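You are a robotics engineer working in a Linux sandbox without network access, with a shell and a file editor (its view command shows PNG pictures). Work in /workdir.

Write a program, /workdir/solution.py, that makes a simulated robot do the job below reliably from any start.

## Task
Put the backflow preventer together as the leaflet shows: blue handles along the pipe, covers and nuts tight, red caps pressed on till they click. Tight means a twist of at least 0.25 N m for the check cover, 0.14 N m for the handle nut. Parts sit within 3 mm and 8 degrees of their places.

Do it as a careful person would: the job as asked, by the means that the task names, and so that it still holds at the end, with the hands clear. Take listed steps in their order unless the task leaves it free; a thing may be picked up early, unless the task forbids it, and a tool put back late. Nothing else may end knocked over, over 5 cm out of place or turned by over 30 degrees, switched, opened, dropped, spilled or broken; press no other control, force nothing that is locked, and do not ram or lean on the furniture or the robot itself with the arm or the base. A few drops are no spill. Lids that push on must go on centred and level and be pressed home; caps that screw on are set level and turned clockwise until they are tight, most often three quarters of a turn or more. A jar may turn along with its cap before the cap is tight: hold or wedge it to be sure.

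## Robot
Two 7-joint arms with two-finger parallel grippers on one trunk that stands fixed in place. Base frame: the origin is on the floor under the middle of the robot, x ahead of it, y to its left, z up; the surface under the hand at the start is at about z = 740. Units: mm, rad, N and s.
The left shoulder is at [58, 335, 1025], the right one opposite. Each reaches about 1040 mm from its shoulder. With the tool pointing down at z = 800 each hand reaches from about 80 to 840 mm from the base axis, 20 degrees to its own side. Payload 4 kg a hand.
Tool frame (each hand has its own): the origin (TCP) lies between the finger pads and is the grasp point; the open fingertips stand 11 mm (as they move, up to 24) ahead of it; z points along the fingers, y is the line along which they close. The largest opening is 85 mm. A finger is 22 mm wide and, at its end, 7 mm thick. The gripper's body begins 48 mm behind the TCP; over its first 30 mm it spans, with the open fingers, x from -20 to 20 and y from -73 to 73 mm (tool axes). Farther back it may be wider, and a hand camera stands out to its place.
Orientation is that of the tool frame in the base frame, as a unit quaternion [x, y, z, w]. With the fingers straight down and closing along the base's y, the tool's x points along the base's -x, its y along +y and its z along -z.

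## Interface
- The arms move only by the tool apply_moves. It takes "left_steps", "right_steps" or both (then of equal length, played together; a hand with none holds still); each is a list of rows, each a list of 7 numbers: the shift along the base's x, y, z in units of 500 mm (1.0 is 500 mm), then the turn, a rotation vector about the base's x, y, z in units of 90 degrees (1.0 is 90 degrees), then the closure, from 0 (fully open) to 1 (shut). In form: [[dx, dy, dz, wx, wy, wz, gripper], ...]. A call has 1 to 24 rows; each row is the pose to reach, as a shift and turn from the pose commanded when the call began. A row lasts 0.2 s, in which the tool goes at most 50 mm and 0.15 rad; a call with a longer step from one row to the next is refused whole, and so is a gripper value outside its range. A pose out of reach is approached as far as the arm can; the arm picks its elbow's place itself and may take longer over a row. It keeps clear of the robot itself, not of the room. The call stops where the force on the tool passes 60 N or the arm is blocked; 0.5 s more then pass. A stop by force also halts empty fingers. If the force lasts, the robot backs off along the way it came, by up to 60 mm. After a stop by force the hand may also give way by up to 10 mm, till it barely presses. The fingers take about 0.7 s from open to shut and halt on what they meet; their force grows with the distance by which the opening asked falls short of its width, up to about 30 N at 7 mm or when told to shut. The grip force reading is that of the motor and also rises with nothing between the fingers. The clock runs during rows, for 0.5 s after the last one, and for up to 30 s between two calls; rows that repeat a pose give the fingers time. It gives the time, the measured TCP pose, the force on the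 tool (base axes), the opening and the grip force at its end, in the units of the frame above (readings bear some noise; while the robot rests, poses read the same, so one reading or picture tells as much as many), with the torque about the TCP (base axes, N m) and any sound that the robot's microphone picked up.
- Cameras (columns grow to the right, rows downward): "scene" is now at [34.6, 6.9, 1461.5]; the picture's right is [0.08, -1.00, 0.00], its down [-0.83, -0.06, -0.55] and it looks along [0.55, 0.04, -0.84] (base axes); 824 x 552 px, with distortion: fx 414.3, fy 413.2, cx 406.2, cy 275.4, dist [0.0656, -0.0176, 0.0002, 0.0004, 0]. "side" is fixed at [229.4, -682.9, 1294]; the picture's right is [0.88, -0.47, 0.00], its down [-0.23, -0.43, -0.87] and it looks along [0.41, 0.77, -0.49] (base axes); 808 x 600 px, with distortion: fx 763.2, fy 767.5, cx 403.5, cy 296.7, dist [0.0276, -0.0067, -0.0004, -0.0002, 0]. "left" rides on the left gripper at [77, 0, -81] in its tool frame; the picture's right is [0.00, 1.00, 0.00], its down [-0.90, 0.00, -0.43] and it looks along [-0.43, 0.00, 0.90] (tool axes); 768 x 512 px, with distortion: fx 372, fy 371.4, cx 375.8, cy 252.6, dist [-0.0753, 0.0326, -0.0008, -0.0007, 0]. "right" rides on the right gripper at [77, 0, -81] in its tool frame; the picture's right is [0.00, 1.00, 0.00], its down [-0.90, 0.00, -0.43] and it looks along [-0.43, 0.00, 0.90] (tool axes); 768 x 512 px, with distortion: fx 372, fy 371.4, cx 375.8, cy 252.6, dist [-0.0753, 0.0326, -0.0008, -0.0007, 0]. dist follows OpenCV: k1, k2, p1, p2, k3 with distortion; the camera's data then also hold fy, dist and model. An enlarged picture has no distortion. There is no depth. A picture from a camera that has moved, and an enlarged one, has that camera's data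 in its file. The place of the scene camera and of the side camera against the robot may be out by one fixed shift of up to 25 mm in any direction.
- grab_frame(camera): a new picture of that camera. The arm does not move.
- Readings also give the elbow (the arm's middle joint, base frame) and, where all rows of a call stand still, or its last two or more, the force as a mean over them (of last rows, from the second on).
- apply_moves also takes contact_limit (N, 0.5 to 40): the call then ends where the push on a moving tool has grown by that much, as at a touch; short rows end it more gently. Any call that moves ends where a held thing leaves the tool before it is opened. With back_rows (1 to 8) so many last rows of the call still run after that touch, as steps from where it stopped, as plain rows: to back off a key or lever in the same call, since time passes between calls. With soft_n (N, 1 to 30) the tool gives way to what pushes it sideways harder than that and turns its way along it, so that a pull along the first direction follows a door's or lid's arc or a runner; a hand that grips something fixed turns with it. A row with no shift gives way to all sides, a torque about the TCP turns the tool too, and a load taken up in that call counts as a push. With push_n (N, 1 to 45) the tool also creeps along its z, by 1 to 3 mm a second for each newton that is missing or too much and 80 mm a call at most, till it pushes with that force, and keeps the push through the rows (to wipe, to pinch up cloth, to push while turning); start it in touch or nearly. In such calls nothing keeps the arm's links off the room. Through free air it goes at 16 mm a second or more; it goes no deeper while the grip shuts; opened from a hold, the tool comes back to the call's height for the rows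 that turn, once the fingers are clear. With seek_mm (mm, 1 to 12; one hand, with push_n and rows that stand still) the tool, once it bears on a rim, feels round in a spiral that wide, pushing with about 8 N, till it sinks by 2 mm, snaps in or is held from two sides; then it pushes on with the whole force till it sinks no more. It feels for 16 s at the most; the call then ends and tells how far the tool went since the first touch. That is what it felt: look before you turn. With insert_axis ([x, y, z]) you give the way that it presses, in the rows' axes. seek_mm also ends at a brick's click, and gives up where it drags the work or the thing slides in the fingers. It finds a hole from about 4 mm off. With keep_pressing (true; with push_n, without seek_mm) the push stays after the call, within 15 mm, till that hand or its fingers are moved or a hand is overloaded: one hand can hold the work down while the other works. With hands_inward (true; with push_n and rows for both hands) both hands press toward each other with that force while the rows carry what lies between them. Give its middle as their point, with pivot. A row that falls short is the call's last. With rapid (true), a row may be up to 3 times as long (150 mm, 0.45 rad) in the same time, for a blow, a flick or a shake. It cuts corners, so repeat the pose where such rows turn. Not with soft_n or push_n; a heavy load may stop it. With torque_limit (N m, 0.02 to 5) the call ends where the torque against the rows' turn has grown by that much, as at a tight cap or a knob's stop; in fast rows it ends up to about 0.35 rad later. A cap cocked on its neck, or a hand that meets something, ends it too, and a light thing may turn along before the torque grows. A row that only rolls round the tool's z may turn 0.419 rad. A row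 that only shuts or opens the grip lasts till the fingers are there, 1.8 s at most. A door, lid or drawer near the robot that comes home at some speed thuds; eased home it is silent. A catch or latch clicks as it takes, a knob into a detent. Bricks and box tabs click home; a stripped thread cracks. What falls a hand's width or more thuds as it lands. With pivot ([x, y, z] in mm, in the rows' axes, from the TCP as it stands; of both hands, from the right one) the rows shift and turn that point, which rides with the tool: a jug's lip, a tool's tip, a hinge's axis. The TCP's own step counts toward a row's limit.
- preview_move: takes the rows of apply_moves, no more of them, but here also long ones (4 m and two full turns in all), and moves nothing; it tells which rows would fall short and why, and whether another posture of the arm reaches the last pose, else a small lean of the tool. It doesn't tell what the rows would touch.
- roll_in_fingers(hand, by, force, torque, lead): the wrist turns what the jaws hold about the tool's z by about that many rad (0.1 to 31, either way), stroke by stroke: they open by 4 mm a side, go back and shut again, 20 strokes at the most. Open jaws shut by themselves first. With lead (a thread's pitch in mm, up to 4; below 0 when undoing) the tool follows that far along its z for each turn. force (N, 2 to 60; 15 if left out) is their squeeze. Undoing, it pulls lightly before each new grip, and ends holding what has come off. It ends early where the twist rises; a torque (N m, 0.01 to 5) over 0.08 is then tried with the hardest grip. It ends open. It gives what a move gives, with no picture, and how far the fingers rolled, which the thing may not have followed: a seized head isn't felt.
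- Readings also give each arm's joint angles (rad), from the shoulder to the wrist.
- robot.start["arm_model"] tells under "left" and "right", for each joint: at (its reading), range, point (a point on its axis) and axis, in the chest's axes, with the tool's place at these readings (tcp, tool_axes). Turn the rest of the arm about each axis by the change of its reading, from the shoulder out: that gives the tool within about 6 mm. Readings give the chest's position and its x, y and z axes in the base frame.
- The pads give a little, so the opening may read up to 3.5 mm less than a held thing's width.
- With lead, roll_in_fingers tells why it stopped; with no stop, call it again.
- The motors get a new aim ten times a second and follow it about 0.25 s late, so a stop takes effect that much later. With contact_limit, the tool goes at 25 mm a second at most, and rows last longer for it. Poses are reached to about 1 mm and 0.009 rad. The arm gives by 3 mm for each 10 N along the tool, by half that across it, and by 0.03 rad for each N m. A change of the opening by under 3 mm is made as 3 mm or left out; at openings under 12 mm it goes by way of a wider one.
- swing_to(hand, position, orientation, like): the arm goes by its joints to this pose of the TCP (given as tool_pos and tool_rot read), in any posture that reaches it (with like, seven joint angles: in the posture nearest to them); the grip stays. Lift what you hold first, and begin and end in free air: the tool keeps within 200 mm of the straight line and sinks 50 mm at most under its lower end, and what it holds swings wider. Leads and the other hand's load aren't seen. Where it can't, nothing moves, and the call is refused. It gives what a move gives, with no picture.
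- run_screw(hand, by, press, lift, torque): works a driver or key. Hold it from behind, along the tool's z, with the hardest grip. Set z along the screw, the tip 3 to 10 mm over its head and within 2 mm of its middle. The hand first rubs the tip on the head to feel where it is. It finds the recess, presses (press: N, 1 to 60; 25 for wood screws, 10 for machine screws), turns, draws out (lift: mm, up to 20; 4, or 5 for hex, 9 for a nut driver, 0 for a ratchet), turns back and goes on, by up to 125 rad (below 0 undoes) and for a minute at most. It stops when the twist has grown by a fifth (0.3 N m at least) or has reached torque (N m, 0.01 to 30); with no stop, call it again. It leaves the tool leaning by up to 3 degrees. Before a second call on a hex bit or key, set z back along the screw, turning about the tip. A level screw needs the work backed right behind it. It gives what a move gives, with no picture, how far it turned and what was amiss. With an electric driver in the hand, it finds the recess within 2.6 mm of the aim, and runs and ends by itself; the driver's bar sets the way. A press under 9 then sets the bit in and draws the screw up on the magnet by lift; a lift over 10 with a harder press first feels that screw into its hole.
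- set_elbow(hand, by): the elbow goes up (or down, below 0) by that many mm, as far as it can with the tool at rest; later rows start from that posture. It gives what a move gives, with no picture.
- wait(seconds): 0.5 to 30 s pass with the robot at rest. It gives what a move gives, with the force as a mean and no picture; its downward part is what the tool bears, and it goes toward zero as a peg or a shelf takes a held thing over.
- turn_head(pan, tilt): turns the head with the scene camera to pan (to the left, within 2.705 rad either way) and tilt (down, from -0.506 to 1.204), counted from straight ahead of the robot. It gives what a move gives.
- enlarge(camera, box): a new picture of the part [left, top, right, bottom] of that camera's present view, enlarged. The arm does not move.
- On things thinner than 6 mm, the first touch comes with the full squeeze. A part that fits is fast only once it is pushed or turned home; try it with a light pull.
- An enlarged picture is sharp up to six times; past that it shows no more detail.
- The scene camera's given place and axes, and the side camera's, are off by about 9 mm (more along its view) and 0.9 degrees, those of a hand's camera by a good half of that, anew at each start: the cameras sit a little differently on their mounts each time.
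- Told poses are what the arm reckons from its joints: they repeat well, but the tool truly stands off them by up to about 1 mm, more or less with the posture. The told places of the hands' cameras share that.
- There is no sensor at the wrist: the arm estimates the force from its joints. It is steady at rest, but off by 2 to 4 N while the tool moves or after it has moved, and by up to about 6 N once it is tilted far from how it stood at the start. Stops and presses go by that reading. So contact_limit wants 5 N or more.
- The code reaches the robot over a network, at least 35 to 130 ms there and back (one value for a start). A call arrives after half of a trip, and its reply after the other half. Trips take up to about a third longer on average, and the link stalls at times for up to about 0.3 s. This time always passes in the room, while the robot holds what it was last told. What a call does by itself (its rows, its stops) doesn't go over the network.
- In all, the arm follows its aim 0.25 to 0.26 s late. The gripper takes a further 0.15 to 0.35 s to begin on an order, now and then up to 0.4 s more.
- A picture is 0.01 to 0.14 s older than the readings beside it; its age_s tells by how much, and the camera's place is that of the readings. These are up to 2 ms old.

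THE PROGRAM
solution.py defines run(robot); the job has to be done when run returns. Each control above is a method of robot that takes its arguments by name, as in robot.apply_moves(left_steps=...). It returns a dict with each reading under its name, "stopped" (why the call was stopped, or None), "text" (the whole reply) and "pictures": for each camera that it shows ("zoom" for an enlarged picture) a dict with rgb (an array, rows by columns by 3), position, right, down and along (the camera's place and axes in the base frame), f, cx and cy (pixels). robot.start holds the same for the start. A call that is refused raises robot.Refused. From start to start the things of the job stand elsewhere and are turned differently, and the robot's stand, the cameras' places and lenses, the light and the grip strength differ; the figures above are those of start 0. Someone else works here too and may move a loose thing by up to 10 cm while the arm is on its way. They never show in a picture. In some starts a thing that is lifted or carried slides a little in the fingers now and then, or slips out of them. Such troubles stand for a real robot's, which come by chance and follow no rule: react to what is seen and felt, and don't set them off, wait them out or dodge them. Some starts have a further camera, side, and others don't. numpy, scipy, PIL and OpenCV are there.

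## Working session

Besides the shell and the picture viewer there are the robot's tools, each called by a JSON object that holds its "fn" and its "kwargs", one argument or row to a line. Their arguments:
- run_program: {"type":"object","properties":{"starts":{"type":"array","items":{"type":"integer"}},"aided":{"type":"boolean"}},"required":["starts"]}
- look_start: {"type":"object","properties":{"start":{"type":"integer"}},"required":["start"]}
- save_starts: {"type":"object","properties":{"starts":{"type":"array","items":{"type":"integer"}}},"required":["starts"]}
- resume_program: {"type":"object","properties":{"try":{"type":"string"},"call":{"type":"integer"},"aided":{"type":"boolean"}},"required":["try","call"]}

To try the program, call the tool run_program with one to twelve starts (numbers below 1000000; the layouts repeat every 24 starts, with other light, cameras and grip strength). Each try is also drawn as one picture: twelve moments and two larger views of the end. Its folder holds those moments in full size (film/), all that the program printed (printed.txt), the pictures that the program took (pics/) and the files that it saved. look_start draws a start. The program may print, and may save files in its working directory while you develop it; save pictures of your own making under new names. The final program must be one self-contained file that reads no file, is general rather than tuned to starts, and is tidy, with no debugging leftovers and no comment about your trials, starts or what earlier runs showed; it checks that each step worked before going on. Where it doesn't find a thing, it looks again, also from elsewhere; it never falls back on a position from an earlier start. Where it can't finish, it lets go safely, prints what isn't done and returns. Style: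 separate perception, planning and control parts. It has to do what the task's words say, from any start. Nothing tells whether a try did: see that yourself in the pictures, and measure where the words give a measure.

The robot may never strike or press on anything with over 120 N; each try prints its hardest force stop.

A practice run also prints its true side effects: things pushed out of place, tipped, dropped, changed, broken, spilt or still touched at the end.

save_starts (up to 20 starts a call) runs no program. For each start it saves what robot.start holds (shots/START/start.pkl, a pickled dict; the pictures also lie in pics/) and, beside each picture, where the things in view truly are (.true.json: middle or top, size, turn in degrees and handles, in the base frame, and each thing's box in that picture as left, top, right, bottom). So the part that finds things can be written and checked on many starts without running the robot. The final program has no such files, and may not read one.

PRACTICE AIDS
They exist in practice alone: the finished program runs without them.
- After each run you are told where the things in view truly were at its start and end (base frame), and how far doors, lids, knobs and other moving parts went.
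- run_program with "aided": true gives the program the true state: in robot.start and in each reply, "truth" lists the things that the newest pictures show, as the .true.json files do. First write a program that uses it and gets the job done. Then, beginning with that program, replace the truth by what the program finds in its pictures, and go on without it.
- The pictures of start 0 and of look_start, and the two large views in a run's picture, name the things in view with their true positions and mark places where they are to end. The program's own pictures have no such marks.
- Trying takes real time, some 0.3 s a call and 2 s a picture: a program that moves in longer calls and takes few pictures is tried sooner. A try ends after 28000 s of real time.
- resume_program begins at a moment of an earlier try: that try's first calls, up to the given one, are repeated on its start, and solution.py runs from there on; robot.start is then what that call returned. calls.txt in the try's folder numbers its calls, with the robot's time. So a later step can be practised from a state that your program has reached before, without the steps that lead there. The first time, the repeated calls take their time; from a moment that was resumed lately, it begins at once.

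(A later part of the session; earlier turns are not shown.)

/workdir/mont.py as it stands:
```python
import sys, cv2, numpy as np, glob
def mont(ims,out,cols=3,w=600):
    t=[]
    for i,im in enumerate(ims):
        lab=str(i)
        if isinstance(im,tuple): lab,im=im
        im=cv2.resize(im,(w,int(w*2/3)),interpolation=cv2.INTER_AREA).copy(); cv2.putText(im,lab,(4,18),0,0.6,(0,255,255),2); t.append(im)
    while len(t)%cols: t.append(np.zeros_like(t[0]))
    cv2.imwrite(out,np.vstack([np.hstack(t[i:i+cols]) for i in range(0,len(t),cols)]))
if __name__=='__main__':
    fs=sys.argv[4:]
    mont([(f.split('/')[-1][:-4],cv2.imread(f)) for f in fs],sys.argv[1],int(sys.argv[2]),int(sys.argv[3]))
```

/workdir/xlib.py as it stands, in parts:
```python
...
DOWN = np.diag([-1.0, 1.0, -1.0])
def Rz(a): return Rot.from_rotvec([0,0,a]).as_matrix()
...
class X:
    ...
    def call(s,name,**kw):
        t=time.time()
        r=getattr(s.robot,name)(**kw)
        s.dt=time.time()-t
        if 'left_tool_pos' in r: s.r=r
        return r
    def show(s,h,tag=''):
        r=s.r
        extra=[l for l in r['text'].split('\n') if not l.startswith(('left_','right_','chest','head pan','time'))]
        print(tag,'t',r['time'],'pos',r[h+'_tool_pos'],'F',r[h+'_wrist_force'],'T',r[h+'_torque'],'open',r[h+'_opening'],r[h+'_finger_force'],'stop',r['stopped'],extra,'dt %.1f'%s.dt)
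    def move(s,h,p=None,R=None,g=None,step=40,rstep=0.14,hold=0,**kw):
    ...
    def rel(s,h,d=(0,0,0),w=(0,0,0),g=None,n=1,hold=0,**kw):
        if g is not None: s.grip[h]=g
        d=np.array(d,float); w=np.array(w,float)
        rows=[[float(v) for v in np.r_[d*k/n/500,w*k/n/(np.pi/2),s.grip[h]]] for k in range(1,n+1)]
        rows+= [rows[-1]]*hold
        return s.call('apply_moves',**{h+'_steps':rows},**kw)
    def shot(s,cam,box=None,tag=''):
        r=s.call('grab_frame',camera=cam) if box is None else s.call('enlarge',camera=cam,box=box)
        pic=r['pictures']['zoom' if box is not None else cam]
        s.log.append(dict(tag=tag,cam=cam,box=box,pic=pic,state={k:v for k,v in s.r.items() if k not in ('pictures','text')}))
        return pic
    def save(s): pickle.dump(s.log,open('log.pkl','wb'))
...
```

```bash
cd /workdir; cat > ba0.py <<'EOF'
import pickle, numpy as np, cv2
from scipy.spatial.transform import Rotation as Rot
from scipy.optimize import least_squares
np.set_printoptions(precision=3, suppress=True, linewidth=160)
L=pickle.load(open('runs/005_start0/log.pkl','rb'))
V=[l for l in L if l['box'] is None]
def campose(p): return np.array(p['position']), np.c_[p['right'],p['down'],p['along']]
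for l in V[:5]:
    c,R=campose(l['pic']); Rt=Rot.from_quat(l['state']['right_tool_rot']).as_matrix()
    print(Rt.T@(c-np.array(l['state']['right_tool_pos'])), Rot.from_matrix(Rt.T@R).as_euler('zyx',degrees=True), (Rt.T@R)[:,2])
sift=cv2.SIFT_create(contrastThreshold=0.015)
F=[]
for l in V:
    p=l['pic']; g=cv2.cvtColor(p['rgb'],cv2.COLOR_RGB2GRAY)
    m=np.full(g.shape,255,np.uint8); m[320:,:250]=0; m[320:,495:]=0
    k,d=sift.detectAndCompute(g,m)
    K=np.array([[p['f'],0,p['cx']],[0,p['fy'],p['cy']],[0,0,1]])
    u=cv2.undistortPoints(np.array([q.pt for q in k])[:,None],K,p['dist'])[:,0]
    F.append((u,d)+campose(p))
M=[]
for i in range(len(F)):
    for j in range(i):
        ms=cv2.BFMatcher().knnMatch(F[i][1],F[j][1],k=2)
        for a,b in ms:
            if a.distance<0.7*b.distance: M.append((i,j,*F[i][0][a.queryIdx],*F[j][0][a.trainIdx]))
M=np.array(M); I=M[:,0].astype(int); J=M[:,1].astype(int)
C=np.array([f[2] for f in F]); R=np.array([f[3] for f in F])
def res(x,full=False):
    dR=Rot.from_rotvec(x[:3]).as_matrix(); C2=C+R@x[3:6]; R2=R@dR
    a=np.einsum('nij,nj->ni',R2[I],np.c_[M[:,2:4],np.ones(len(M))]); b=np.einsum('nij,nj->ni',R2[J],np.c_[M[:,4:6],np.ones(len(M))])
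    n=np.cross(a,b); n/=np.linalg.norm(n,axis=1)[:,None]
    return ((C2[I]-C2[J])*n).sum(1)
x=np.zeros(6)
for s in (8,3,1,0.5):
    x=least_squares(res,x,loss='cauchy',f_scale=s,x_scale=[.01]*3+[3]*3).x
    r=res(x); print(np.degrees(x[:3]),x[3:],len(r),(abs(r)<1).sum(),np.median(abs(r)))
EOF
python3 ba0.py
```

```text
[ 78.14    1.226 -79.383] [ 89.984 -25.445   0.075] [-0.43  -0.001  0.903]
[ 77.524   1.026 -80.087] [ 90.069 -25.555   0.201] [-0.431 -0.003  0.902]
[ 77.113   1.47  -80.299] [ 90.089 -25.304   0.188] [-0.427 -0.003  0.904]
[ 78.239   0.197 -80.16 ] [ 90.063 -25.641   0.093] [-0.433 -0.001  0.902]
[ 78.135  -0.239 -80.36 ] [ 90.07  -25.67    0.068] [-0.433 -0.001  0.901]
[ 0.478 -0.246  0.134] [0.706 0.394 4.179] 9611 2928 2.231378134959229
[ 0.364 -0.272 -0.024] [ 0.92  -0.557 -1.553] 9611 3725 1.6760975598361831
[ 0.371 -0.261 -0.119] [ 0.949 -0.602 -2.766] 9611 3782 1.6996285636872641
[ 0.375 -0.257 -0.158] [ 0.991 -0.604 -2.974] 9611 3785 1.714808809326182
```

```bash
cd /workdir; cat > ortho.py <<'EOF'
import pickle, numpy as np, cv2, sys
from scipy.spatial.transform import Rotation as Rot
L=pickle.load(open('runs/005_start0/log.pkl','rb'))
x=np.r_[np.radians([0.375,-0.257,-0.1]),1.0,-0.6,-2.5]
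def proj(p,P):
    R=np.c_[p['right'],p['down'],p['along']]; c=p['position']+R@x[3:]; R=R@Rot.from_rotvec(x[:3]).as_matrix()
    q=(P-c)@R; u=q[...,:2]/q[...,2:]
    if 'dist' in p:
        r2=(u**2).sum(-1,keepdims=True); u=u*(1+p['dist'][0]*r2+p['dist'][1]*r2**2)
    return u*[p['f'],p.get('fy',p['f'])]+[p['cx'],p['cy']]
Rb=Rot.from_euler('z',-29,degrees=True).as_matrix(); tb=np.array([610,91,740.])
def ortho(i,o,a,b,ra,rb,s):
    A,B=np.meshgrid(np.arange(*ra,1/s),np.arange(rb[1],rb[0],-1/s))
    P=(np.array(o)+A[...,None]*np.array(a)+B[...,None]*np.array(b))@Rb.T+tb
    u=proj(L[i]['pic'],P).astype(np.float32)
    im=cv2.remap(L[i]['pic']['rgb'][...,::-1],u[...,0],u[...,1],cv2.INTER_CUBIC)
    for k in range(int(np.ceil(ra[0]/10))*10,ra[1],10):
        X=int((k-ra[0])*s); im[::4,X]=(255,255,0); cv2.putText(im,str(k),(X+1,10),0,0.33,(0,0,255),1)
    for k in range(int(np.ceil(rb[0]/10))*10,rb[1],10):
        Y=min(int((rb[1]-k)*s),len(im)-1); im[Y,::4]=(255,255,0); cv2.putText(im,str(k),(1,Y-1),0,0.33,(0,0,255),1)
    return im
if __name__=='__main__':
    print({k:v for k,v in L[11]['pic'].items() if k!='rgb'},L[11]['box'],L[11]['pic']['rgb'].shape)
    a=ortho(7,[0,0,85],[1,0,0],[0,1,0],(-175,175),(-70,70),4)
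    b=ortho(9,[0,0,10],[1,0,0],[0,1,0],(-175,175),(-70,70),4)
    c=ortho(26,[0,0,0],[1,0,0],[0,0,1],(-175,175),(0,100),4)
    cv2.imwrite('tmp/a.png',np.vstack([a,b,c]))
EOF
python3 ortho.py
```

```text
{'position': array([500.2, 152. , 985.4]), 'right': array([ 0.8702, -0.4927,  0.0041]), 'down': array([-0.4927, -0.8702,  0.0018]), 'along': array([ 0.0026, -0.0036, -1.    ]), 'f': 1097.4, 'cx': 382.9, 'cy': 255.9, 'age_s': 0.125} [248, 167, 504, 338] (512, 768, 3)
```

View /workdir/tmp/a.png

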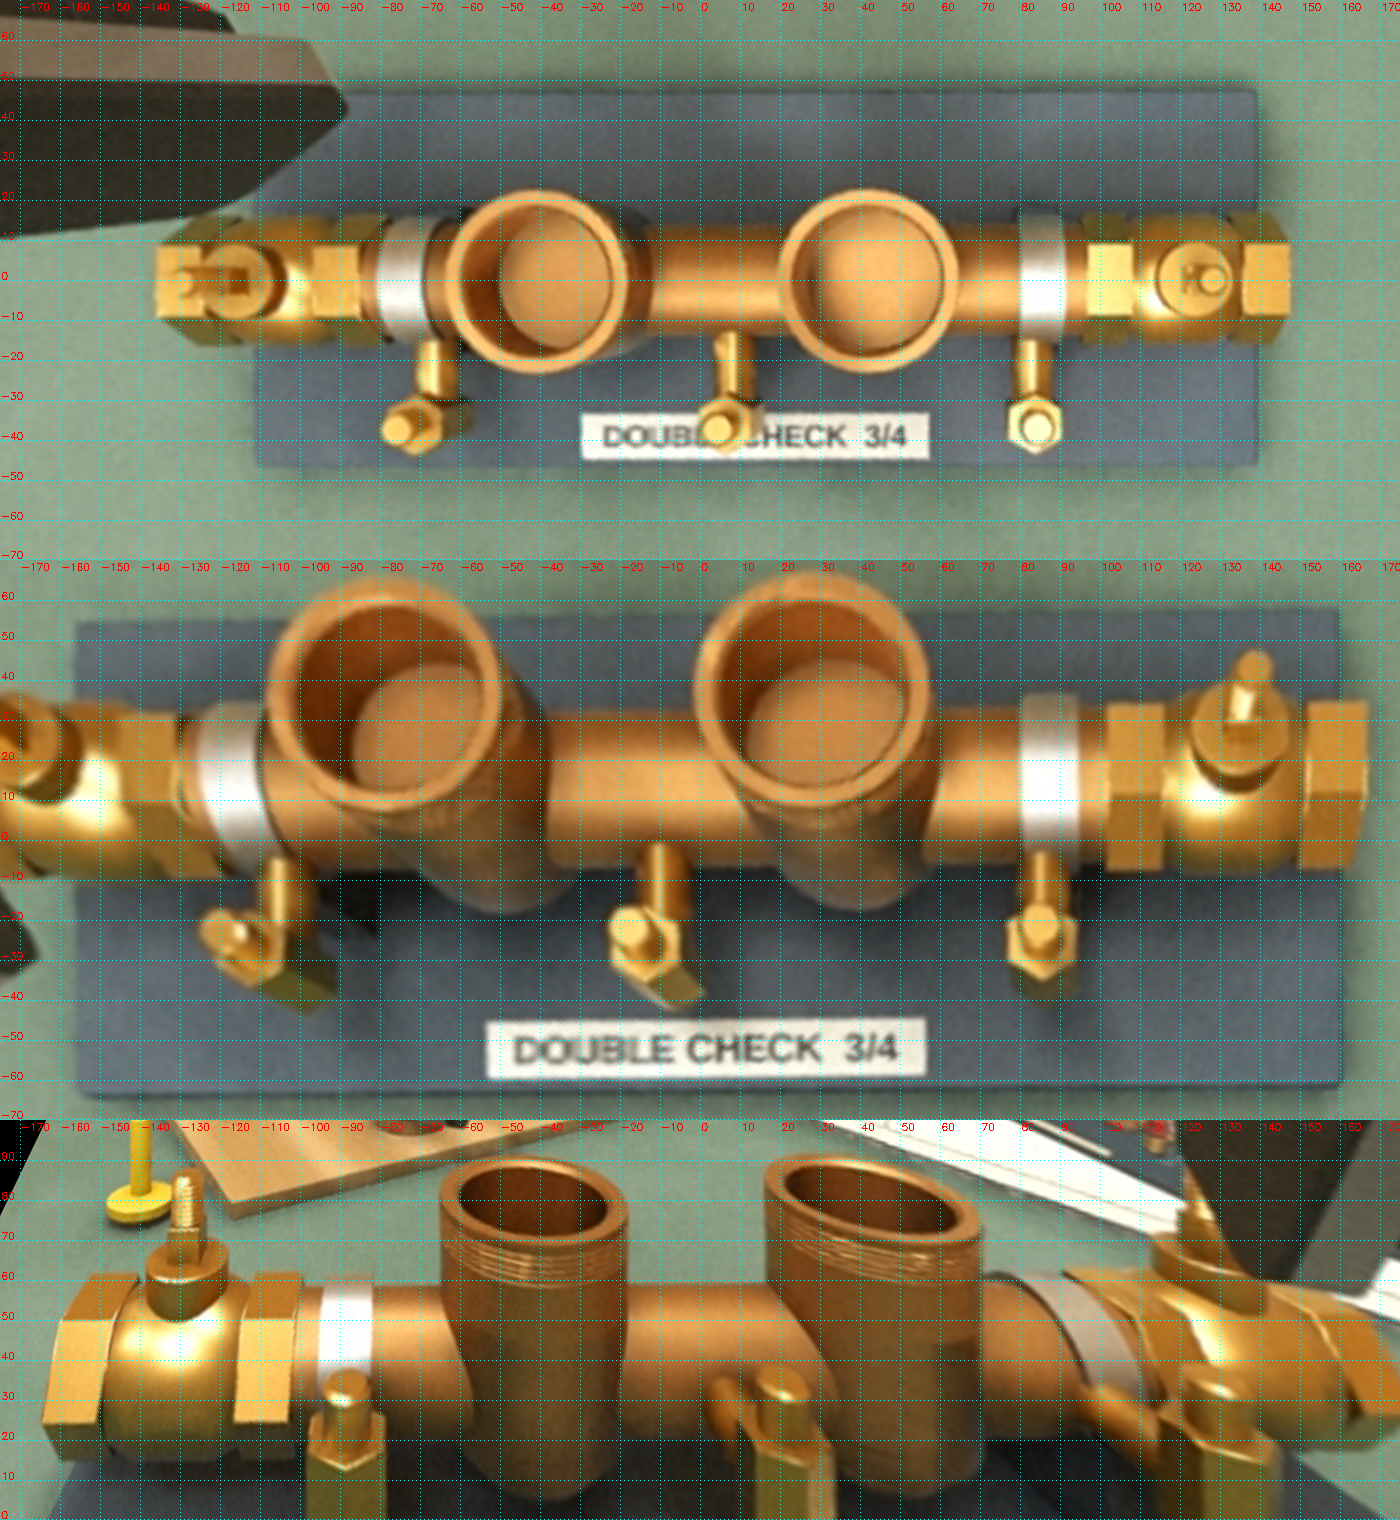

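```bash
mkdir -p /workdir/src; cd /workdir; cat > src/10_geometry.py <<'EOF'
import itertools
from dataclasses import dataclass

import cv2
import numpy as np
from scipy.spatial.transform import Rotation

# ======================================================================================
# Geometry. Lengths are in mm, angles in rad; a pose is a 4 x 4 matrix.
# ======================================================================================

X, Y, UP = np.eye(3)


def unit(v):
    return v / np.maximum(np.linalg.norm(v, axis=-1, keepdims=True), 1e-12)


def length(v):
    return float(np.linalg.norm(v))


def turn(rotvec):
    return cv2.Rodrigues(np.asarray(rotvec, float))[0]


def rotvec_of(rot):
    return Rotation.from_matrix(rot).as_rotvec()


def angle_between(a, b):
    return float(np.arctan2(length(np.cross(a, b)), np.dot(a, b)))


def swing(a, b):
    """The shortest rotation that takes direction a to direction b."""
    axis = np.cross(a, b)
    if length(axis) < 1e-9:
        axis = np.cross(a, X if abs(a[0]) < 0.9 else Y)
    return turn(unit(axis) * angle_between(a, b))


def wrap(angle, period=2 * np.pi):
    return (angle + period / 2) % period - period / 2


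def heading(v):
    return float(np.arctan2(v[1], v[0]))


def level(angle):
    """The horizontal direction with this heading."""
    return np.array([np.cos(angle), np.sin(angle), 0.0])


def pose(position=(0, 0, 0), rot=np.eye(3)):
    matrix = np.eye(4)
    matrix[:3, :3], matrix[:3, 3] = rot, position
    return matrix


def inverse(p):
    return pose(-p[:3, :3].T @ p[:3, 3], p[:3, :3].T)


def apply(p, points):
    return np.asarray(points, float) @ p[:3, :3].T + p[:3, 3]


def shifted(p, by):
    return pose(p[:3, 3] + by, p[:3, :3])


def nudged(p, step):
    """The pose shifted by step[:3] and turned about its own origin by step[3:], in outer axes."""
    return pose(p[:3, 3] + step[:3], turn(step[3:]) @ p[:3, :3])


class Shape:
    """A solid made of convex four-sided faces, which can tell the edges that a camera sees of it."""

    def __init__(self, vertices, faces):
        self.vertices, self.faces = np.asarray(vertices, float), np.asarray(faces)
        corner = self.vertices[self.faces]
        self.normals = unit(np.cross(corner[:, 2] - corner[:, 0], corner[:, 3] - corner[:, 1]))
        ends = np.sort(np.stack([self.faces, np.roll(self.faces, -1, 1)], -1).reshape(-1, 2), 1)
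        order = np.lexsort(ends.T)
        paired = np.flatnonzero((ends[order[1:]] == ends[order[:-1]]).all(1))
        self.edges = ends[order[paired]]
        self.sides = np.stack([order[paired], order[paired + 1]], 1) // 4
        self.crease = (self.normals[self.sides[:, 0]] * self.normals[self.sides[:, 1]]).sum(1) < 0.88

    def __add__(self, other):
        return Shape(np.vstack([self.vertices, other.vertices]),
                     np.vstack([self.faces, other.faces + len(self.vertices)]))

    def at(self, position=(0, 0, 0), rot=np.eye(3)):
        return Shape(self.vertices @ rot.T + position, self.faces)

    def facing(self, eye):
        return ((eye - self.vertices[self.faces[:, 0]]) * self.normals).sum(1) > 0

    def hides(self, eye, points):
        """Which of the points lie behind the shape, seen from the eye."""
        front = self.facing(eye)
        corner = self.vertices[self.faces[front]] - eye
        normals, rays = self.normals[front], (points - eye).T.astype(np.float32)
        hidden = normals.astype(np.float32) @ rays < (normals * corner[:, 0]).sum(1)[:, None] - 0.05
        for k in range(4):
            hidden &= np.cross(corner[:, k], corner[:, (k + 1) % 4]).astype(np.float32) @ rays <= 0
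        return hidden.any(0)

    def outline(self, eye, spacing):
        """Points along the creases and contours in sight, spaced by an angle of view.

        Gives each point's edge and its share of the way along that edge."""
        front = self.facing(eye)[self.sides]
        shown = np.flatnonzero((front[:, 0] != front[:, 1]) | (self.crease & front.any(1)))
        ends = unit(self.vertices[self.edges[shown]] - eye)
        span = np.linalg.norm(ends[:, 1] - ends[:, 0], axis=1)
        total = np.cumsum(span)
        along = np.arange(spacing / 2, total[-1], spacing)
        index = np.searchsorted(total, along)
        edge, share = shown[index], 1 - (total[index] - along) / span[index]
        seen = ~self.hides(eye, self.on_edges(edge, share)[0])
        return edge[seen], share[seen]

    def on_edges(self, edge, share):
        a, b = self.vertices[self.edges[edge, 0]], self.vertices[self.edges[edge, 1]]
        return a + (b - a) * share[:, None], unit(b - a)


def lathe(profile, sides=24, phase=0.0):
    """The solid swept by a closed (radius, height) profile that runs outward at the bottom."""
    profile = np.asarray(profile, float)
    angle = phase + np.arange(sides) * 2 * np.pi / sides
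    vertices = np.stack([np.outer(profile[:, 0], np.cos(angle)), np.outer(profile[:, 0], np.sin(angle)),
                         np.outer(profile[:, 1], np.ones(sides))], -1).reshape(-1, 3)
    ring = np.arange(len(vertices)).reshape(-1, sides)
    ring[profile[:, 0] == 0] = ring[profile[:, 0] == 0, :1]
    upper = np.roll(ring, -1, 0)
    faces = np.stack([ring, np.roll(ring, -1, 1), np.roll(upper, -1, 1), upper], -1)
    return Shape(vertices, faces[profile[:, 0] + np.roll(profile[:, 0], -1) > 0].reshape(-1, 4))


def rod(radius, bottom, top, sides=24, phase=0.0, chamfer=0.0):
    crown = [(radius, top - chamfer), (radius - chamfer, top)] if chamfer else [(radius, top)]
    return lathe([(0, bottom), (radius, bottom), *crown, (0, top)], sides, phase)


def hexagon(flats, bottom, top, phase=0.0):
    return rod(flats / np.sqrt(3), bottom, top, 6, phase)


def block(low, high):
    return Shape(list(itertools.product(*zip(low, high))),
                 [(0, 1, 3, 2), (4, 6, 7, 5), (0, 4, 5, 1), (2, 3, 7, 6), (0, 2, 6, 4), (1, 5, 7, 3)])
EOF
cat > dev.py <<'EOF'
"""development helpers"""
import pickle, sys, glob, json, time
import numpy as np, cv2
from mont import mont
exec(open('/workdir/src/10_geometry.py').read())
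np.set_printoptions(precision=2, suppress=True, linewidth=170)
class DView:
    def __init__(s,p,mount=np.zeros(6)):
        K=np.array([[p['f'],0,p['cx']],[0,p.get('fy',p['f']),p['cy']],[0,0,1]])
        s.rgb=p['rgb'] if 'dist' not in p else cv2.undistort(p['rgb'],K,np.array(p['dist']))
        s.f=np.array([K[0,0],K[1,1]]); s.c=K[:2,2]
        s.told=pose(p['position'],Rotation.from_matrix(np.c_[p['right'],p['down'],p['along']]).as_matrix())
        s.pose=s.told@nudged(np.eye(4),mount)
        s.img=cv2.GaussianBlur(s.rgb.astype(np.float32),(0,0),0.8)
    def px(s,q): return q[...,:2]/q[...,2:]*s.f+s.c
def peaks(view,uv,nrm,reach,K=4):
    tan=nrm[:,::-1]*[1,-1]
    off=np.arange(-reach-2,reach+3)
    prof=0
    for t in (-2,0,2):
        m=(uv[:,None]+off[None,:,None]*nrm[:,None]+t*tan[:,None]).astype(np.float32)
        prof=prof+cv2.remap(view.img,m[...,0],m[...,1],cv2.INTER_LINEAR,borderMode=cv2.BORDER_REPLICATE)/3
    g=np.linalg.norm(prof[:,2:]-prof[:,:-2],axis=2)/2
    a,b,c=g[:,:-2],g[:,1:-1],g[:,2:]
    s=np.where((b>a)&(b>=c),b,0)
    pos=off[2:-2]+np.clip(0.5*(a-c)/np.minimum(a-2*b+c,-1e-6),-.5,.5)
    k=np.argsort(-s,1)[:,:K]
    return np.take_along_axis(pos,k,1),np.take_along_axis(s,k,1)
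def draw(view,shape,T,scale=1,col=(0,255,0),spacing=5):
    im=cv2.resize(view.rgb[...,::-1],None,fx=scale,fy=scale,interpolation=cv2.INTER_CUBIC)
    M=inverse(view.pose)@T
    e,s=shape.outline(inverse(M)[:3,3],spacing/view.f[0]/scale)
    uv=(view.px(apply(M,shape.on_edges(e,s)[0]))+.5)*scale-.5
    for u in uv:
        if abs(u).max()<5000: cv2.circle(im,tuple(int(round(v*16)) for v in u),10,col,-1,cv2.LINE_AA,4)
    return im
def general_fit(views,build,place,x,prior,sched,spacing=6,x0=None,mask=None,verbose=True):
    """build(x)->Shape, place(x,i)->object-to-camera pose; prior = sigma of each parameter"""
    x=x.copy(); x0=x.copy() if x0 is None else x0
    for reach,sig in sched:
        sh=build(x); data=[]
        eps=np.minimum(prior*1e-2,1e-2)
        shapes=[build(x+np.eye(len(x))[k]*eps[k]) for k in range(len(x))]
        for i,v in enumerate(views):
            M=place(x,i); e,s=sh.outline(inverse(M)[:3,3],spacing/v.f[0])
            P,Tn=sh.on_edges(e,s); q=apply(M,P); uv=v.px(q)
            ok=(q[:,2]>20)&(uv>5).all(1)&(uv<np.array(v.rgb.shape[1::-1])-6).all(1)
            if mask: ok&=mask(v,q)
            if ok.sum()<5: continue
            e,s,P,Tn,uv=e[ok],s[ok],P[ok],Tn[ok],uv[ok]
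            t=unit(v.px(apply(M,P+Tn*.01))-uv); n=t[:,::-1]*[1,-1]
            J=np.stack([((v.px(apply(place(x+np.eye(len(x))[k]*eps[k],i),shapes[k].on_edges(e,s)[0] if shapes[k] is not sh else P))-uv)*n).sum(1)/eps[k] for k in range(len(x))],1)
            data.append((J,*peaks(v,uv,n,reach)))
        J,pos,st=[np.concatenate(a) for a in zip(*data)]
        st=st**2/(st**2+36); d=np.zeros(len(x))
        for sg in np.geomspace(reach/2,sig,8):
            r=pos-(J@d)[:,None]; w=st*np.exp(-r**2/2/sg**2); W=w.sum(1)
            tgt=(w*pos).sum(1)/(W+1e-9); c=W/(W+0.15)/sg**2/4
            H=J.T@(J*c[:,None])+np.diag(1/prior**2)
            d=np.linalg.solve(H,J.T@(c*tgt)+(x0-x)/prior**2)
        x+=d
        if verbose: print(reach,len(J),'match %.3f'%np.mean(np.max(st*np.exp(-r**2/2),1)))
    return x,np.sqrt(np.diag(np.linalg.inv(H)))
def nofinger(v,q):
    u=q[:,:2]/q[:,2:]*372+[376,253]
    return (u[:,1]<322)|(abs(u[:,0]-374)<120)
EOF
cat > fitbody.py <<'EOF'
from dev import *
from functools import lru_cache
L=pickle.load(open('runs/005_start0/log.pkl','rb'))
ids=[0,1,2,3,5,7,8,9,11,13,15,17,19,21,23,25,27,29,31]
V=[DView(L[i]['pic']) for i in ids]
P=dict(pl=160,pw=60,pt=8,cu=42,ct=81,cr=23,cb=18.3,cc=1.5,cf=55,su=132,st=89,sr=3.9,sch=1,sq=8,sqt=74,bt=64,br=10,pz=40,pr=15,hx=36,h0=104,h1=116,h2=148,h3=160,vr=19,ku=84,kv=-41,kt=66,kr=5,kc=1,kh=14,kht=54,khb=28,b0=80,b1=92,bR=17,lu=55,lv0=-57,lv1=-43,stub=5,stubz=40)
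try: P.update(json.load(open('tmp/body.json')))
except Exception: pass
names=list(P)
AX=turn([0,np.pi/2,0])
@lru_cache(200)
def mk(vals):
    class p: pass
    for n,v in zip(names,vals): setattr(p,n,v)
    s=block((-p.pl,-p.pw,0),(p.pl,p.pw,p.pt))+block((-p.lu,p.lv0,p.pt-1),(p.lu,p.lv1,p.pt+.2))
    s+=rod(p.pr,-110,110).at((0,0,p.pz),AX)
    for k in (-1,1):
        s+=lathe([(0,20),(p.cr,20),(p.cr,p.ct),(p.cb+p.cc,p.ct),(p.cb,p.ct-p.cc),(p.cb,p.cf),(0,p.cf)],48).at((k*p.cu,0,0))
        s+=(rod(p.br,45,p.bt)+rod(p.sq/2**.5,p.bt-1,p.sqt,4,np.pi/4)+rod(p.sr,p.sqt-1,p.st,chamfer=p.sch)).at((k*p.su,0,0))
        s+=(hexagon(p.hx,p.h0,p.h1,np.pi/6)+hexagon(p.hx,p.h2,p.h3,np.pi/6)+rod(p.bR,p.b0,p.b1)+lathe([(0,115),(p.vr-3,115),(p.vr-.6,122),(p.vr,128),(p.vr,136),(p.vr-.6,142),(p.vr-3,149),(0,149)])).at((0,0,p.pz),turn([0,k*np.pi/2,0]))
    for k in (-1,0,1):
        s+=(hexagon(p.kh,p.khb,p.kht,np.pi/6)+rod(p.kr,p.kht-1,p.kt,chamfer=p.kc)).at((k*p.ku,p.kv,0))
        s+=rod(p.stub,5,38,16).at((k*p.ku,0,p.stubz),turn([np.pi/2,0,0]))
    return s
n=len(names)
def build(x): return mk(tuple(x[:n]))
T0=pose([610,91,740],turn([0,0,np.radians(-29)]))
def cam(x,i): return nudged(V[i].told,x[n+12+6*i:n+18+6*i])@nudged(np.eye(4),x[n+6:n+12])
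def place(x,i): return inverse(cam(x,i))@nudged(T0,x[n:n+6])
x0=np.r_[list(P.values()),np.zeros(12+6*len(V))]
x=x0.copy(); x[n+6:n+12]=[1,-.6,-2.5,*np.radians([.375,-.257,-.1])]
try: x[n:]=np.load('tmp/bodyx.npy')
except Exception: pass
prior=np.r_[np.full(n,2.),3,3,3,.002,.002,.02,5,5,5,.02,.02,.02,np.tile([.5,.5,.5,.001,.001,.001],len(V))]
prior[:2]=0.15
if __name__=='__main__':
    sched=eval(sys.argv[1])
    x,sd=general_fit(V,build,place,x,prior,sched,x0=x0,mask=nofinger,spacing=9)
    print({k:round(float(v),2) for k,v in zip(names,x)}); print(x[n:n+3],np.degrees(x[n+3:n+6]),x[n+6:n+9],np.degrees(x[n+9:n+12]))
    print(np.c_[ids,x[n+12:].reshape(-1,6)*[1,1,1,57,57,57]])
    json.dump(dict(zip(names,x[:n])),open('tmp/body.json','w')); np.save('tmp/bodyx.npy',x[n:])
    for i,v in enumerate(V): v.pose=cam(x,i)
    mont([(str(ids[i]),draw(V[i],build(x),nudged(T0,x[n:n+6]))) for i in (8,9,11,12,14,16)],'tmp/a.png',2,768)
EOF
time python3 fitbody.py "[(16,4),(12,3),(8,2),(6,1.5)]"
```

```text
16 10675 match 0.394
12 10498 match 0.489
8 10356 match 0.572
6 10362 match 0.597
{'pl': 160.13, 'pw': 59.91, 'pt': 9.34, 'cu': 42.22, 'ct': 81.84, 'cr': 23.34, 'cb': 18.4, 'cc': 0.0, 'cf': 60.87, 'su': 133.96, 'st': 89.16, 'sr': 3.78, 'sch': 1.44, 'sq': 8.02, 'sqt': 72.02, 'bt': 63.51, 'br': 9.5, 'pz': 41.68, 'pr': 16.09, 'hx': 33.2, 'h0': 100.8, 'h1': 113.26, 'h2': 144.18, 'h3': 156.63, 'vr': 19.07, 'ku': 86.48, 'kv': -40.22, 'kt': 64.83, 'kr': 4.84, 'kc': -0.02, 'kh': 14.79, 'kht': 55.74, 'khb': 34.83, 'b0': 82.39, 'b1': 94.57, 'bR': 18.68, 'lu': 55.37, 'lv0': -57.31, 'lv1': -43.1, 'stub': 5.91, 'stubz': 41.82}
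[-0.5  -0.25 -0.38] [-0.1  -0.03  0.39] [ 0.4  -1.13 -4.47] [ 0.28 -0.16 -0.03]
[[ 0.    0.53 -0.31  0.53 -0.02 -0.06 -0.02]
 [ 1.   -0.14  0.2   0.1   0.02  0.01  0.01]
 [ 2.   -0.17 -0.01  0.13  0.    0.    0.  ]
 [ 3.   -0.41  0.48  0.01  0.03  0.03  0.  ]
 [ 5.    0.19 -0.25 -0.02 -0.01 -0.02 -0.01]
 [ 7.    0.03 -0.23  0.1  -0.01  0.    0.04]
 [ 8.   -0.18 -0.15  0.13 -0.    0.02 -0.01]
 [ 9.   -0.03  0.75  0.41  0.07  0.    0.01]
 [11.   -0.16  0.22 -0.33  0.01  0.01  0.02]
 [13.    0.14 -0.02 -0.12  0.    0.01  0.  ]
 [15.   -0.07  0.18 -0.4   0.03  0.    0.02]
 [17.   -0.21  0.09 -0.26  0.03  0.01 -0.01]
 [19.   -0.    0.25 -0.35  0.01  0.    0.02]
 [21.    0.45 -0.3  -0.24  0.01  0.01 -0.  ]
 [23.    0.03  0.2  -0.15  0.01  0.01  0.01]
 [25.   -0.38 -0.29  0.17 -0.05  0.04  0.  ]
 [27.   -0.05 -0.09 -0.22  0.02 -0.04  0.  ]
 [29.   -0.01 -0.32  0.14 -0.03  0.02 -0.04]
 [31.    0.45 -0.38  0.41 -0.   -0.01 -0.04]]
real	0m6.083s
user	0m8.430s
sys	0m0.353s
```

View /workdir/tmp/a.png

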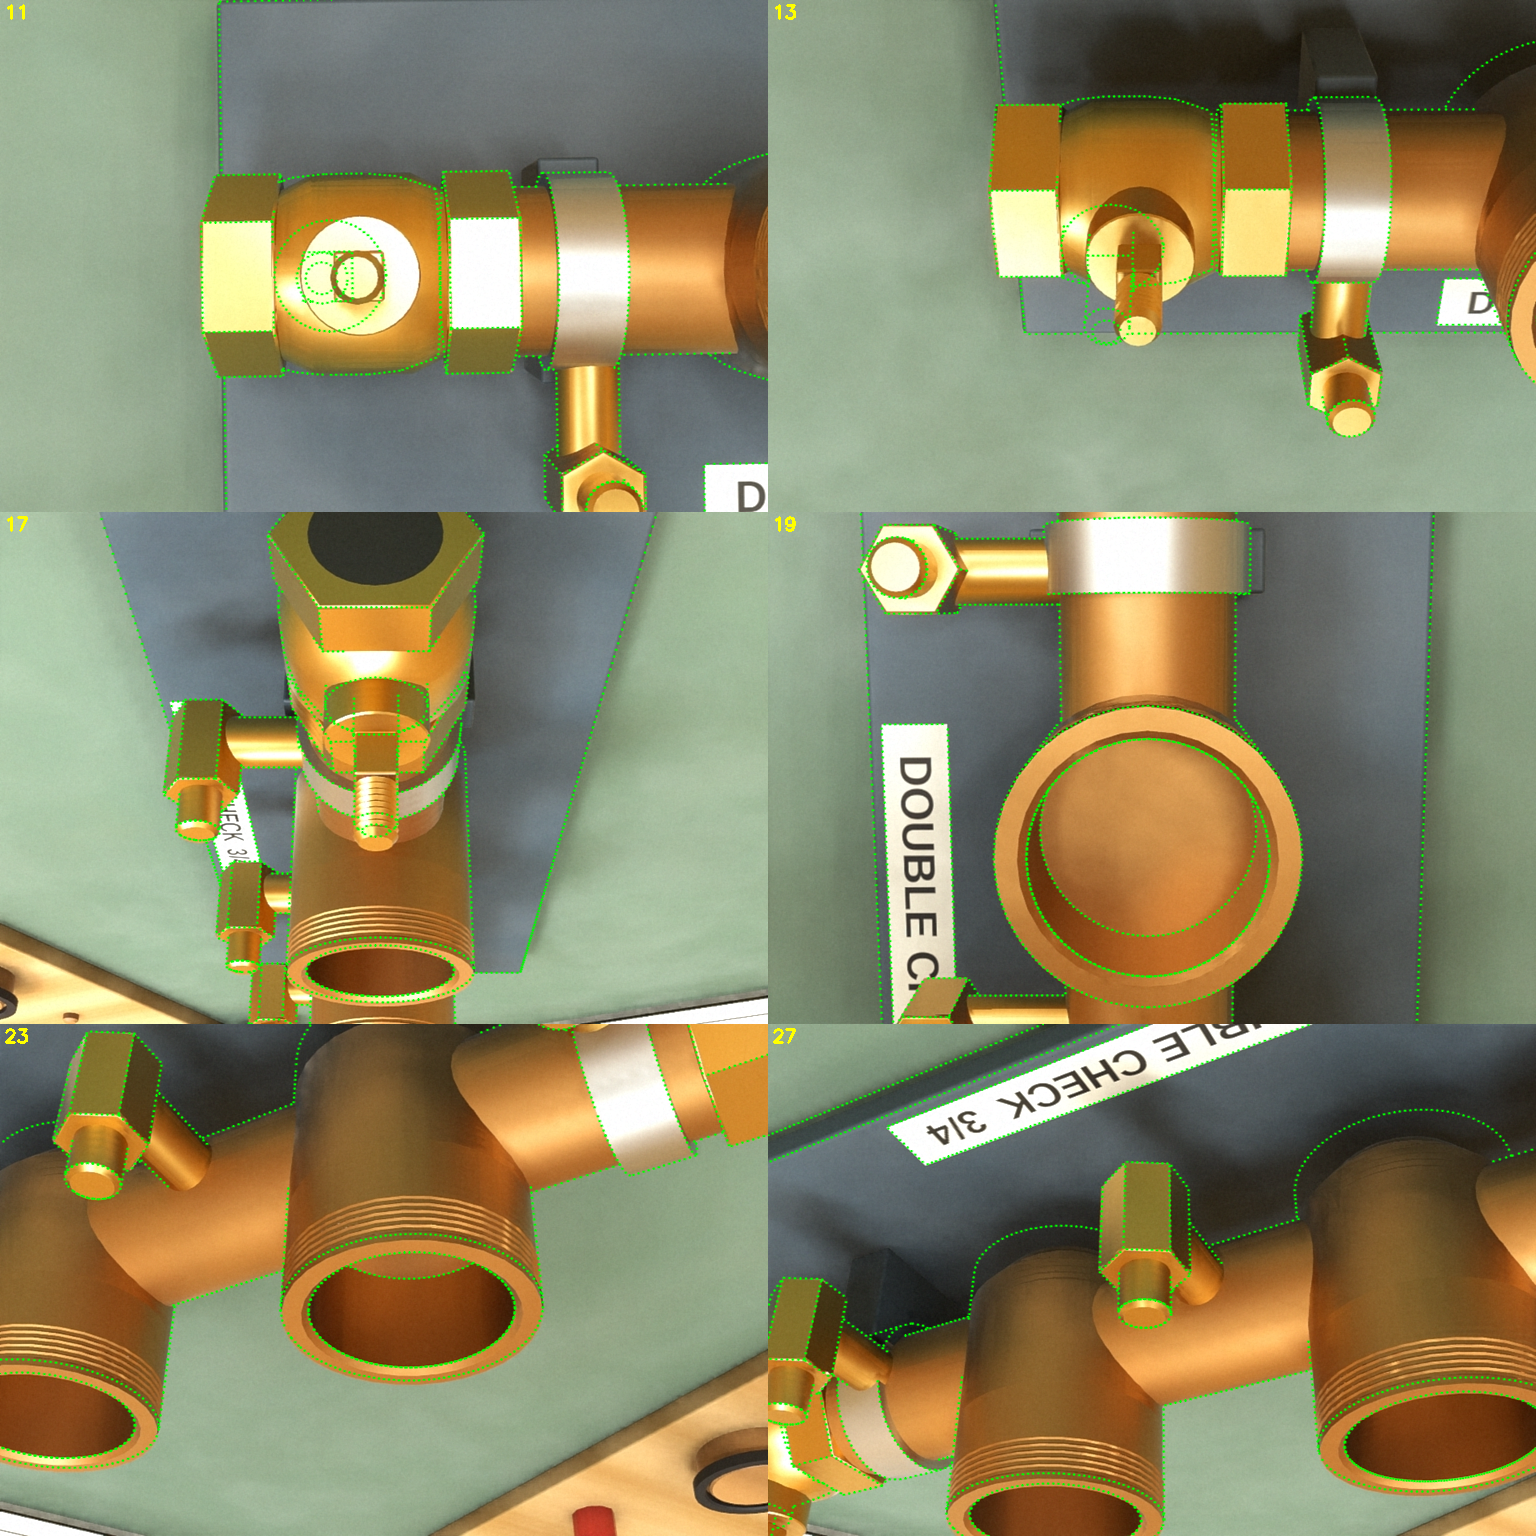

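```bash
cd /workdir; python3 - <<'EOF'
import re,json
s=open('fitbody.py').read()
s=s.replace("lathe([(0,20),(p.cr,20),(p.cr,p.ct),(p.cb+p.cc,p.ct),(p.cb,p.ct-p.cc),(p.cb,p.cf),(0,p.cf)],48)","lathe([(0,21),(p.cr-7,21.5),(p.cr-3.5,24),(p.cr-1,28),(p.cr,33),(p.cr,p.ct-p.oc),(p.cr-p.oc,p.ct),(p.cb+p.cc,p.ct),(p.cb,p.ct-p.cc2),(p.cb,p.cf),(0,p.cf)],48)")
s=s.replace("stub=5,","stub=5,oc=.3,cc2=1.5,")
s=s.replace("(0,115),(p.vr-3,115),(p.vr-.6,122),(p.vr,128),(p.vr,136),(p.vr-.6,142),(p.vr-3,149),(0,149)","(0,112),(p.vr-2.8,112),(p.vr-1,118),(p.vr,124),(p.vr,132),(p.vr-1,138),(p.vr-2.8,144),(0,144)")
s=s.replace("prior[:2]=0.15","prior[[names.index(k) for k in ('cu','ku','su')]]=0.01")
open('fitbody.py','w').write(s)
P=json.load(open('tmp/body.json'))
P={k:v*0.995 for k,v in P.items()}
P.update(su=128,cu=42,ku=86,cc=1.4,ct=82.3,kc=1,kt=66,sch=0.8,pt=9)
json.dump(P,open('tmp/body.json','w'))
EOF
python3 fitbody.py "[(10,2),(6,1.5),(6,1.2),(5,1),(5,1)]"
```

```text
10 11223 match 0.672
6 10921 match 0.700
6 11209 match 0.721
5 11199 match 0.726
5 11198 match 0.728
{'pl': 159.66, 'pw': 59.39, 'pt': 9.99, 'cu': 42.0, 'ct': 83.13, 'cr': 23.03, 'cb': 18.35, 'cc': 1.18, 'cf': 61.15, 'su': 128.0, 'st': 89.05, 'sr': 4.02, 'sch': 1.05, 'sq': 7.83, 'sqt': 72.17, 'bt': 67.77, 'br': 9.88, 'pz': 42.13, 'pr': 16.0, 'hx': 32.97, 'h0': 100.25, 'h1': 112.67, 'h2': 143.25, 'h3': 155.67, 'vr': 18.95, 'ku': 86.0, 'kv': -39.95, 'kt': 66.06, 'kr': 4.82, 'kc': 1.0, 'kh': 14.77, 'kht': 55.97, 'khb': 35.32, 'b0': 81.96, 'b1': 94.04, 'bR': 18.56, 'lu': 55.06, 'lv0': -56.9, 'lv1': -42.77, 'stub': 5.9, 'oc': 0.0, 'cc2': 1.25, 'stubz': 42.17}
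[-0.61 -0.22 -0.92] [-0.18  0.01  0.48] [ 0.45 -1.18 -2.93] [ 0.26 -0.13 -0.11]
[[ 0.    0.69 -0.35  0.56 -0.03 -0.07 -0.02]
 [ 1.   -0.08  0.35  0.13  0.02  0.01  0.01]
 [ 2.   -0.17  0.05  0.19  0.    0.    0.  ]
 [ 3.   -0.53  0.45  0.04  0.04  0.04  0.  ]
 [ 5.    0.06  0.08  0.13  0.03 -0.01 -0.01]
 [ 7.    0.04  0.13  0.26  0.02 -0.    0.07]
 [ 8.   -0.08  0.22  0.24  0.03  0.01 -0.02]
 [ 9.    0.01  1.08  0.44  0.08 -0.    0.  ]
 [11.    0.13 -0.03 -0.5  -0.02 -0.    0.05]
 [13.    0.44 -0.24 -0.41 -0.01  0.01  0.03]
 [15.    0.31 -0.3  -0.69  0.03  0.    0.01]
 [17.    0.21 -0.36 -0.73  0.    0.01 -0.02]
 [19.    0.06  0.05 -0.03  0.03  0.01 -0.01]
 [21.    0.2  -0.27 -0.33 -0.01 -0.01  0.  ]
 [23.   -0.03 -0.06 -0.18  0.    0.04 -0.01]
 [25.   -0.37 -0.41  0.21  0.    0.03 -0.01]
 [27.   -0.19 -0.11  0.04 -0.01  0.02 -0.01]
 [29.   -0.43 -0.22  0.33  0.02 -0.01 -0.04]
 [31.   -0.25 -0.03  0.32 -0.01 -0.01 -0.03]]
```

View /workdir/tmp/a.png

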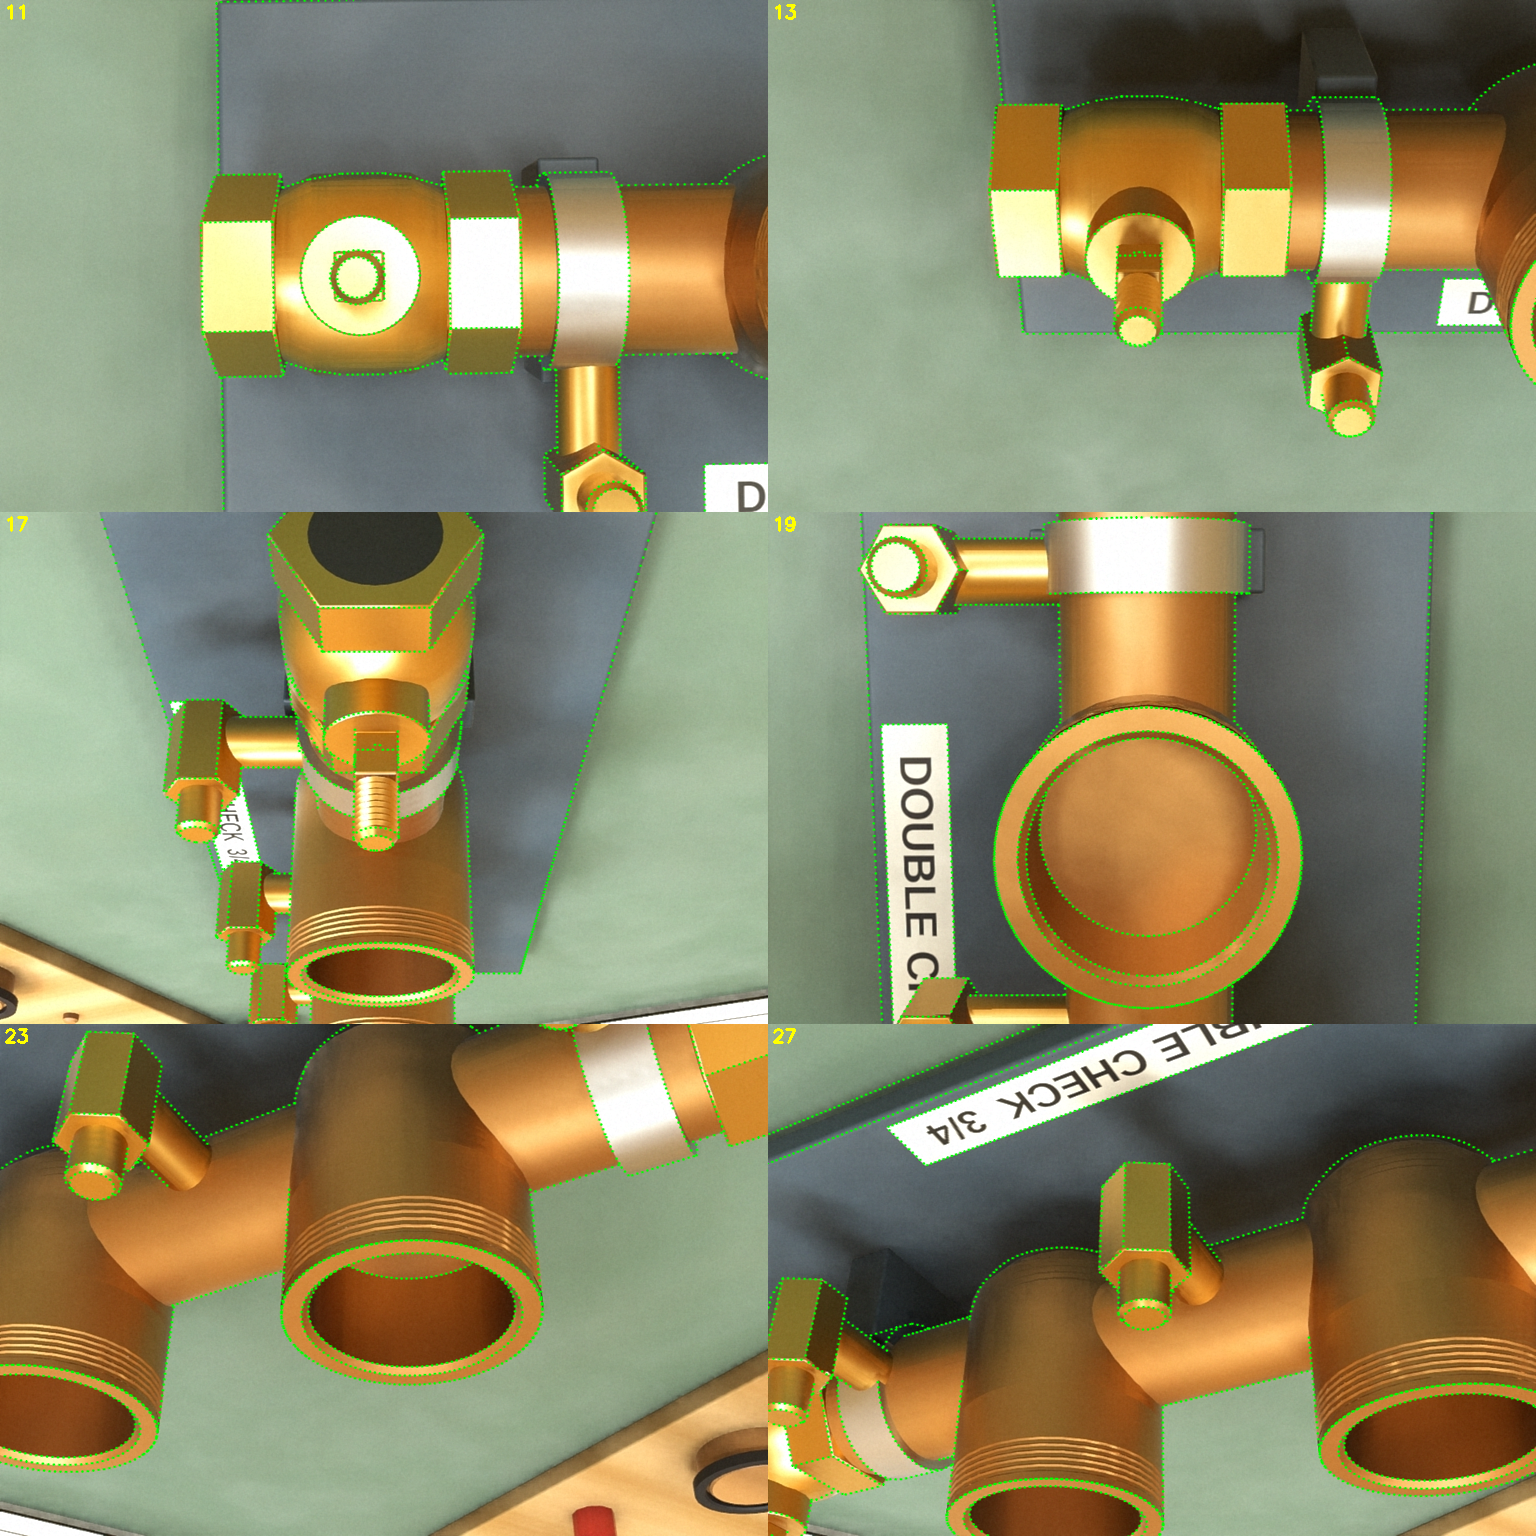

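```bash
cd /workdir; cat > e3.py <<'EOF'
def run(robot):
    x=X(robot); h='right'
    def P(): return np.array(x.r[h+'_tool_pos'])
    x.move(h,[450,-150,950],Rz(-1.5)@DOWN); x.move(h,[400,-100,900],Rz(-3.0)@DOWN)
    x.call('wait',seconds=1); cmd=P(); print(cmd, x.r[h+'_joint angles'])
    rng=np.random.default_rng(0)
    def go(d,n,hold=0,**kw):
        nonlocal cmd
        x.rel(h,d,n=n,hold=hold,**kw); cmd=cmd+d; a=P()-cmd; x.call('wait',seconds=0.5); b=P()-cmd
        print(np.array(d),n,hold,'err',a,b,x.r[h+'_tool_rot'],x.r[h+'_mean force'])
    for k in range(3):
        go([30*(-1)**k,20,40],2)
        go([0,0,-20],2); go([0,0,-8],2); go([0,0,-4],2); go([0,0,-4],4); go([0,0,-2],4); go([0,0,-2],4)
    print('lateral')
    for k in range(6): go([0.4,0,0],1)
    for k in range(6): go([0,0.4,0],1)
    for k in range(6): go([0,-0.4,-1.5],2)
    print('touch')
    for g in (0,0.3,0.5,0.65,0.8,0.95):
        x.move(h,[400,-60,780],g=g,hold=3)
        x.shot(h,tag='grip%g'%g)
        x.rel(h,[0,0,-40],n=16,contact_limit=5); x.show(h,g)
        x.call('wait',seconds=1); x.show(h)
        x.rel(h,[0,0,15],n=2)
    x.save()
EOF
cat xlib.py e3.py > solution.py
```

```text
(no output)
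```

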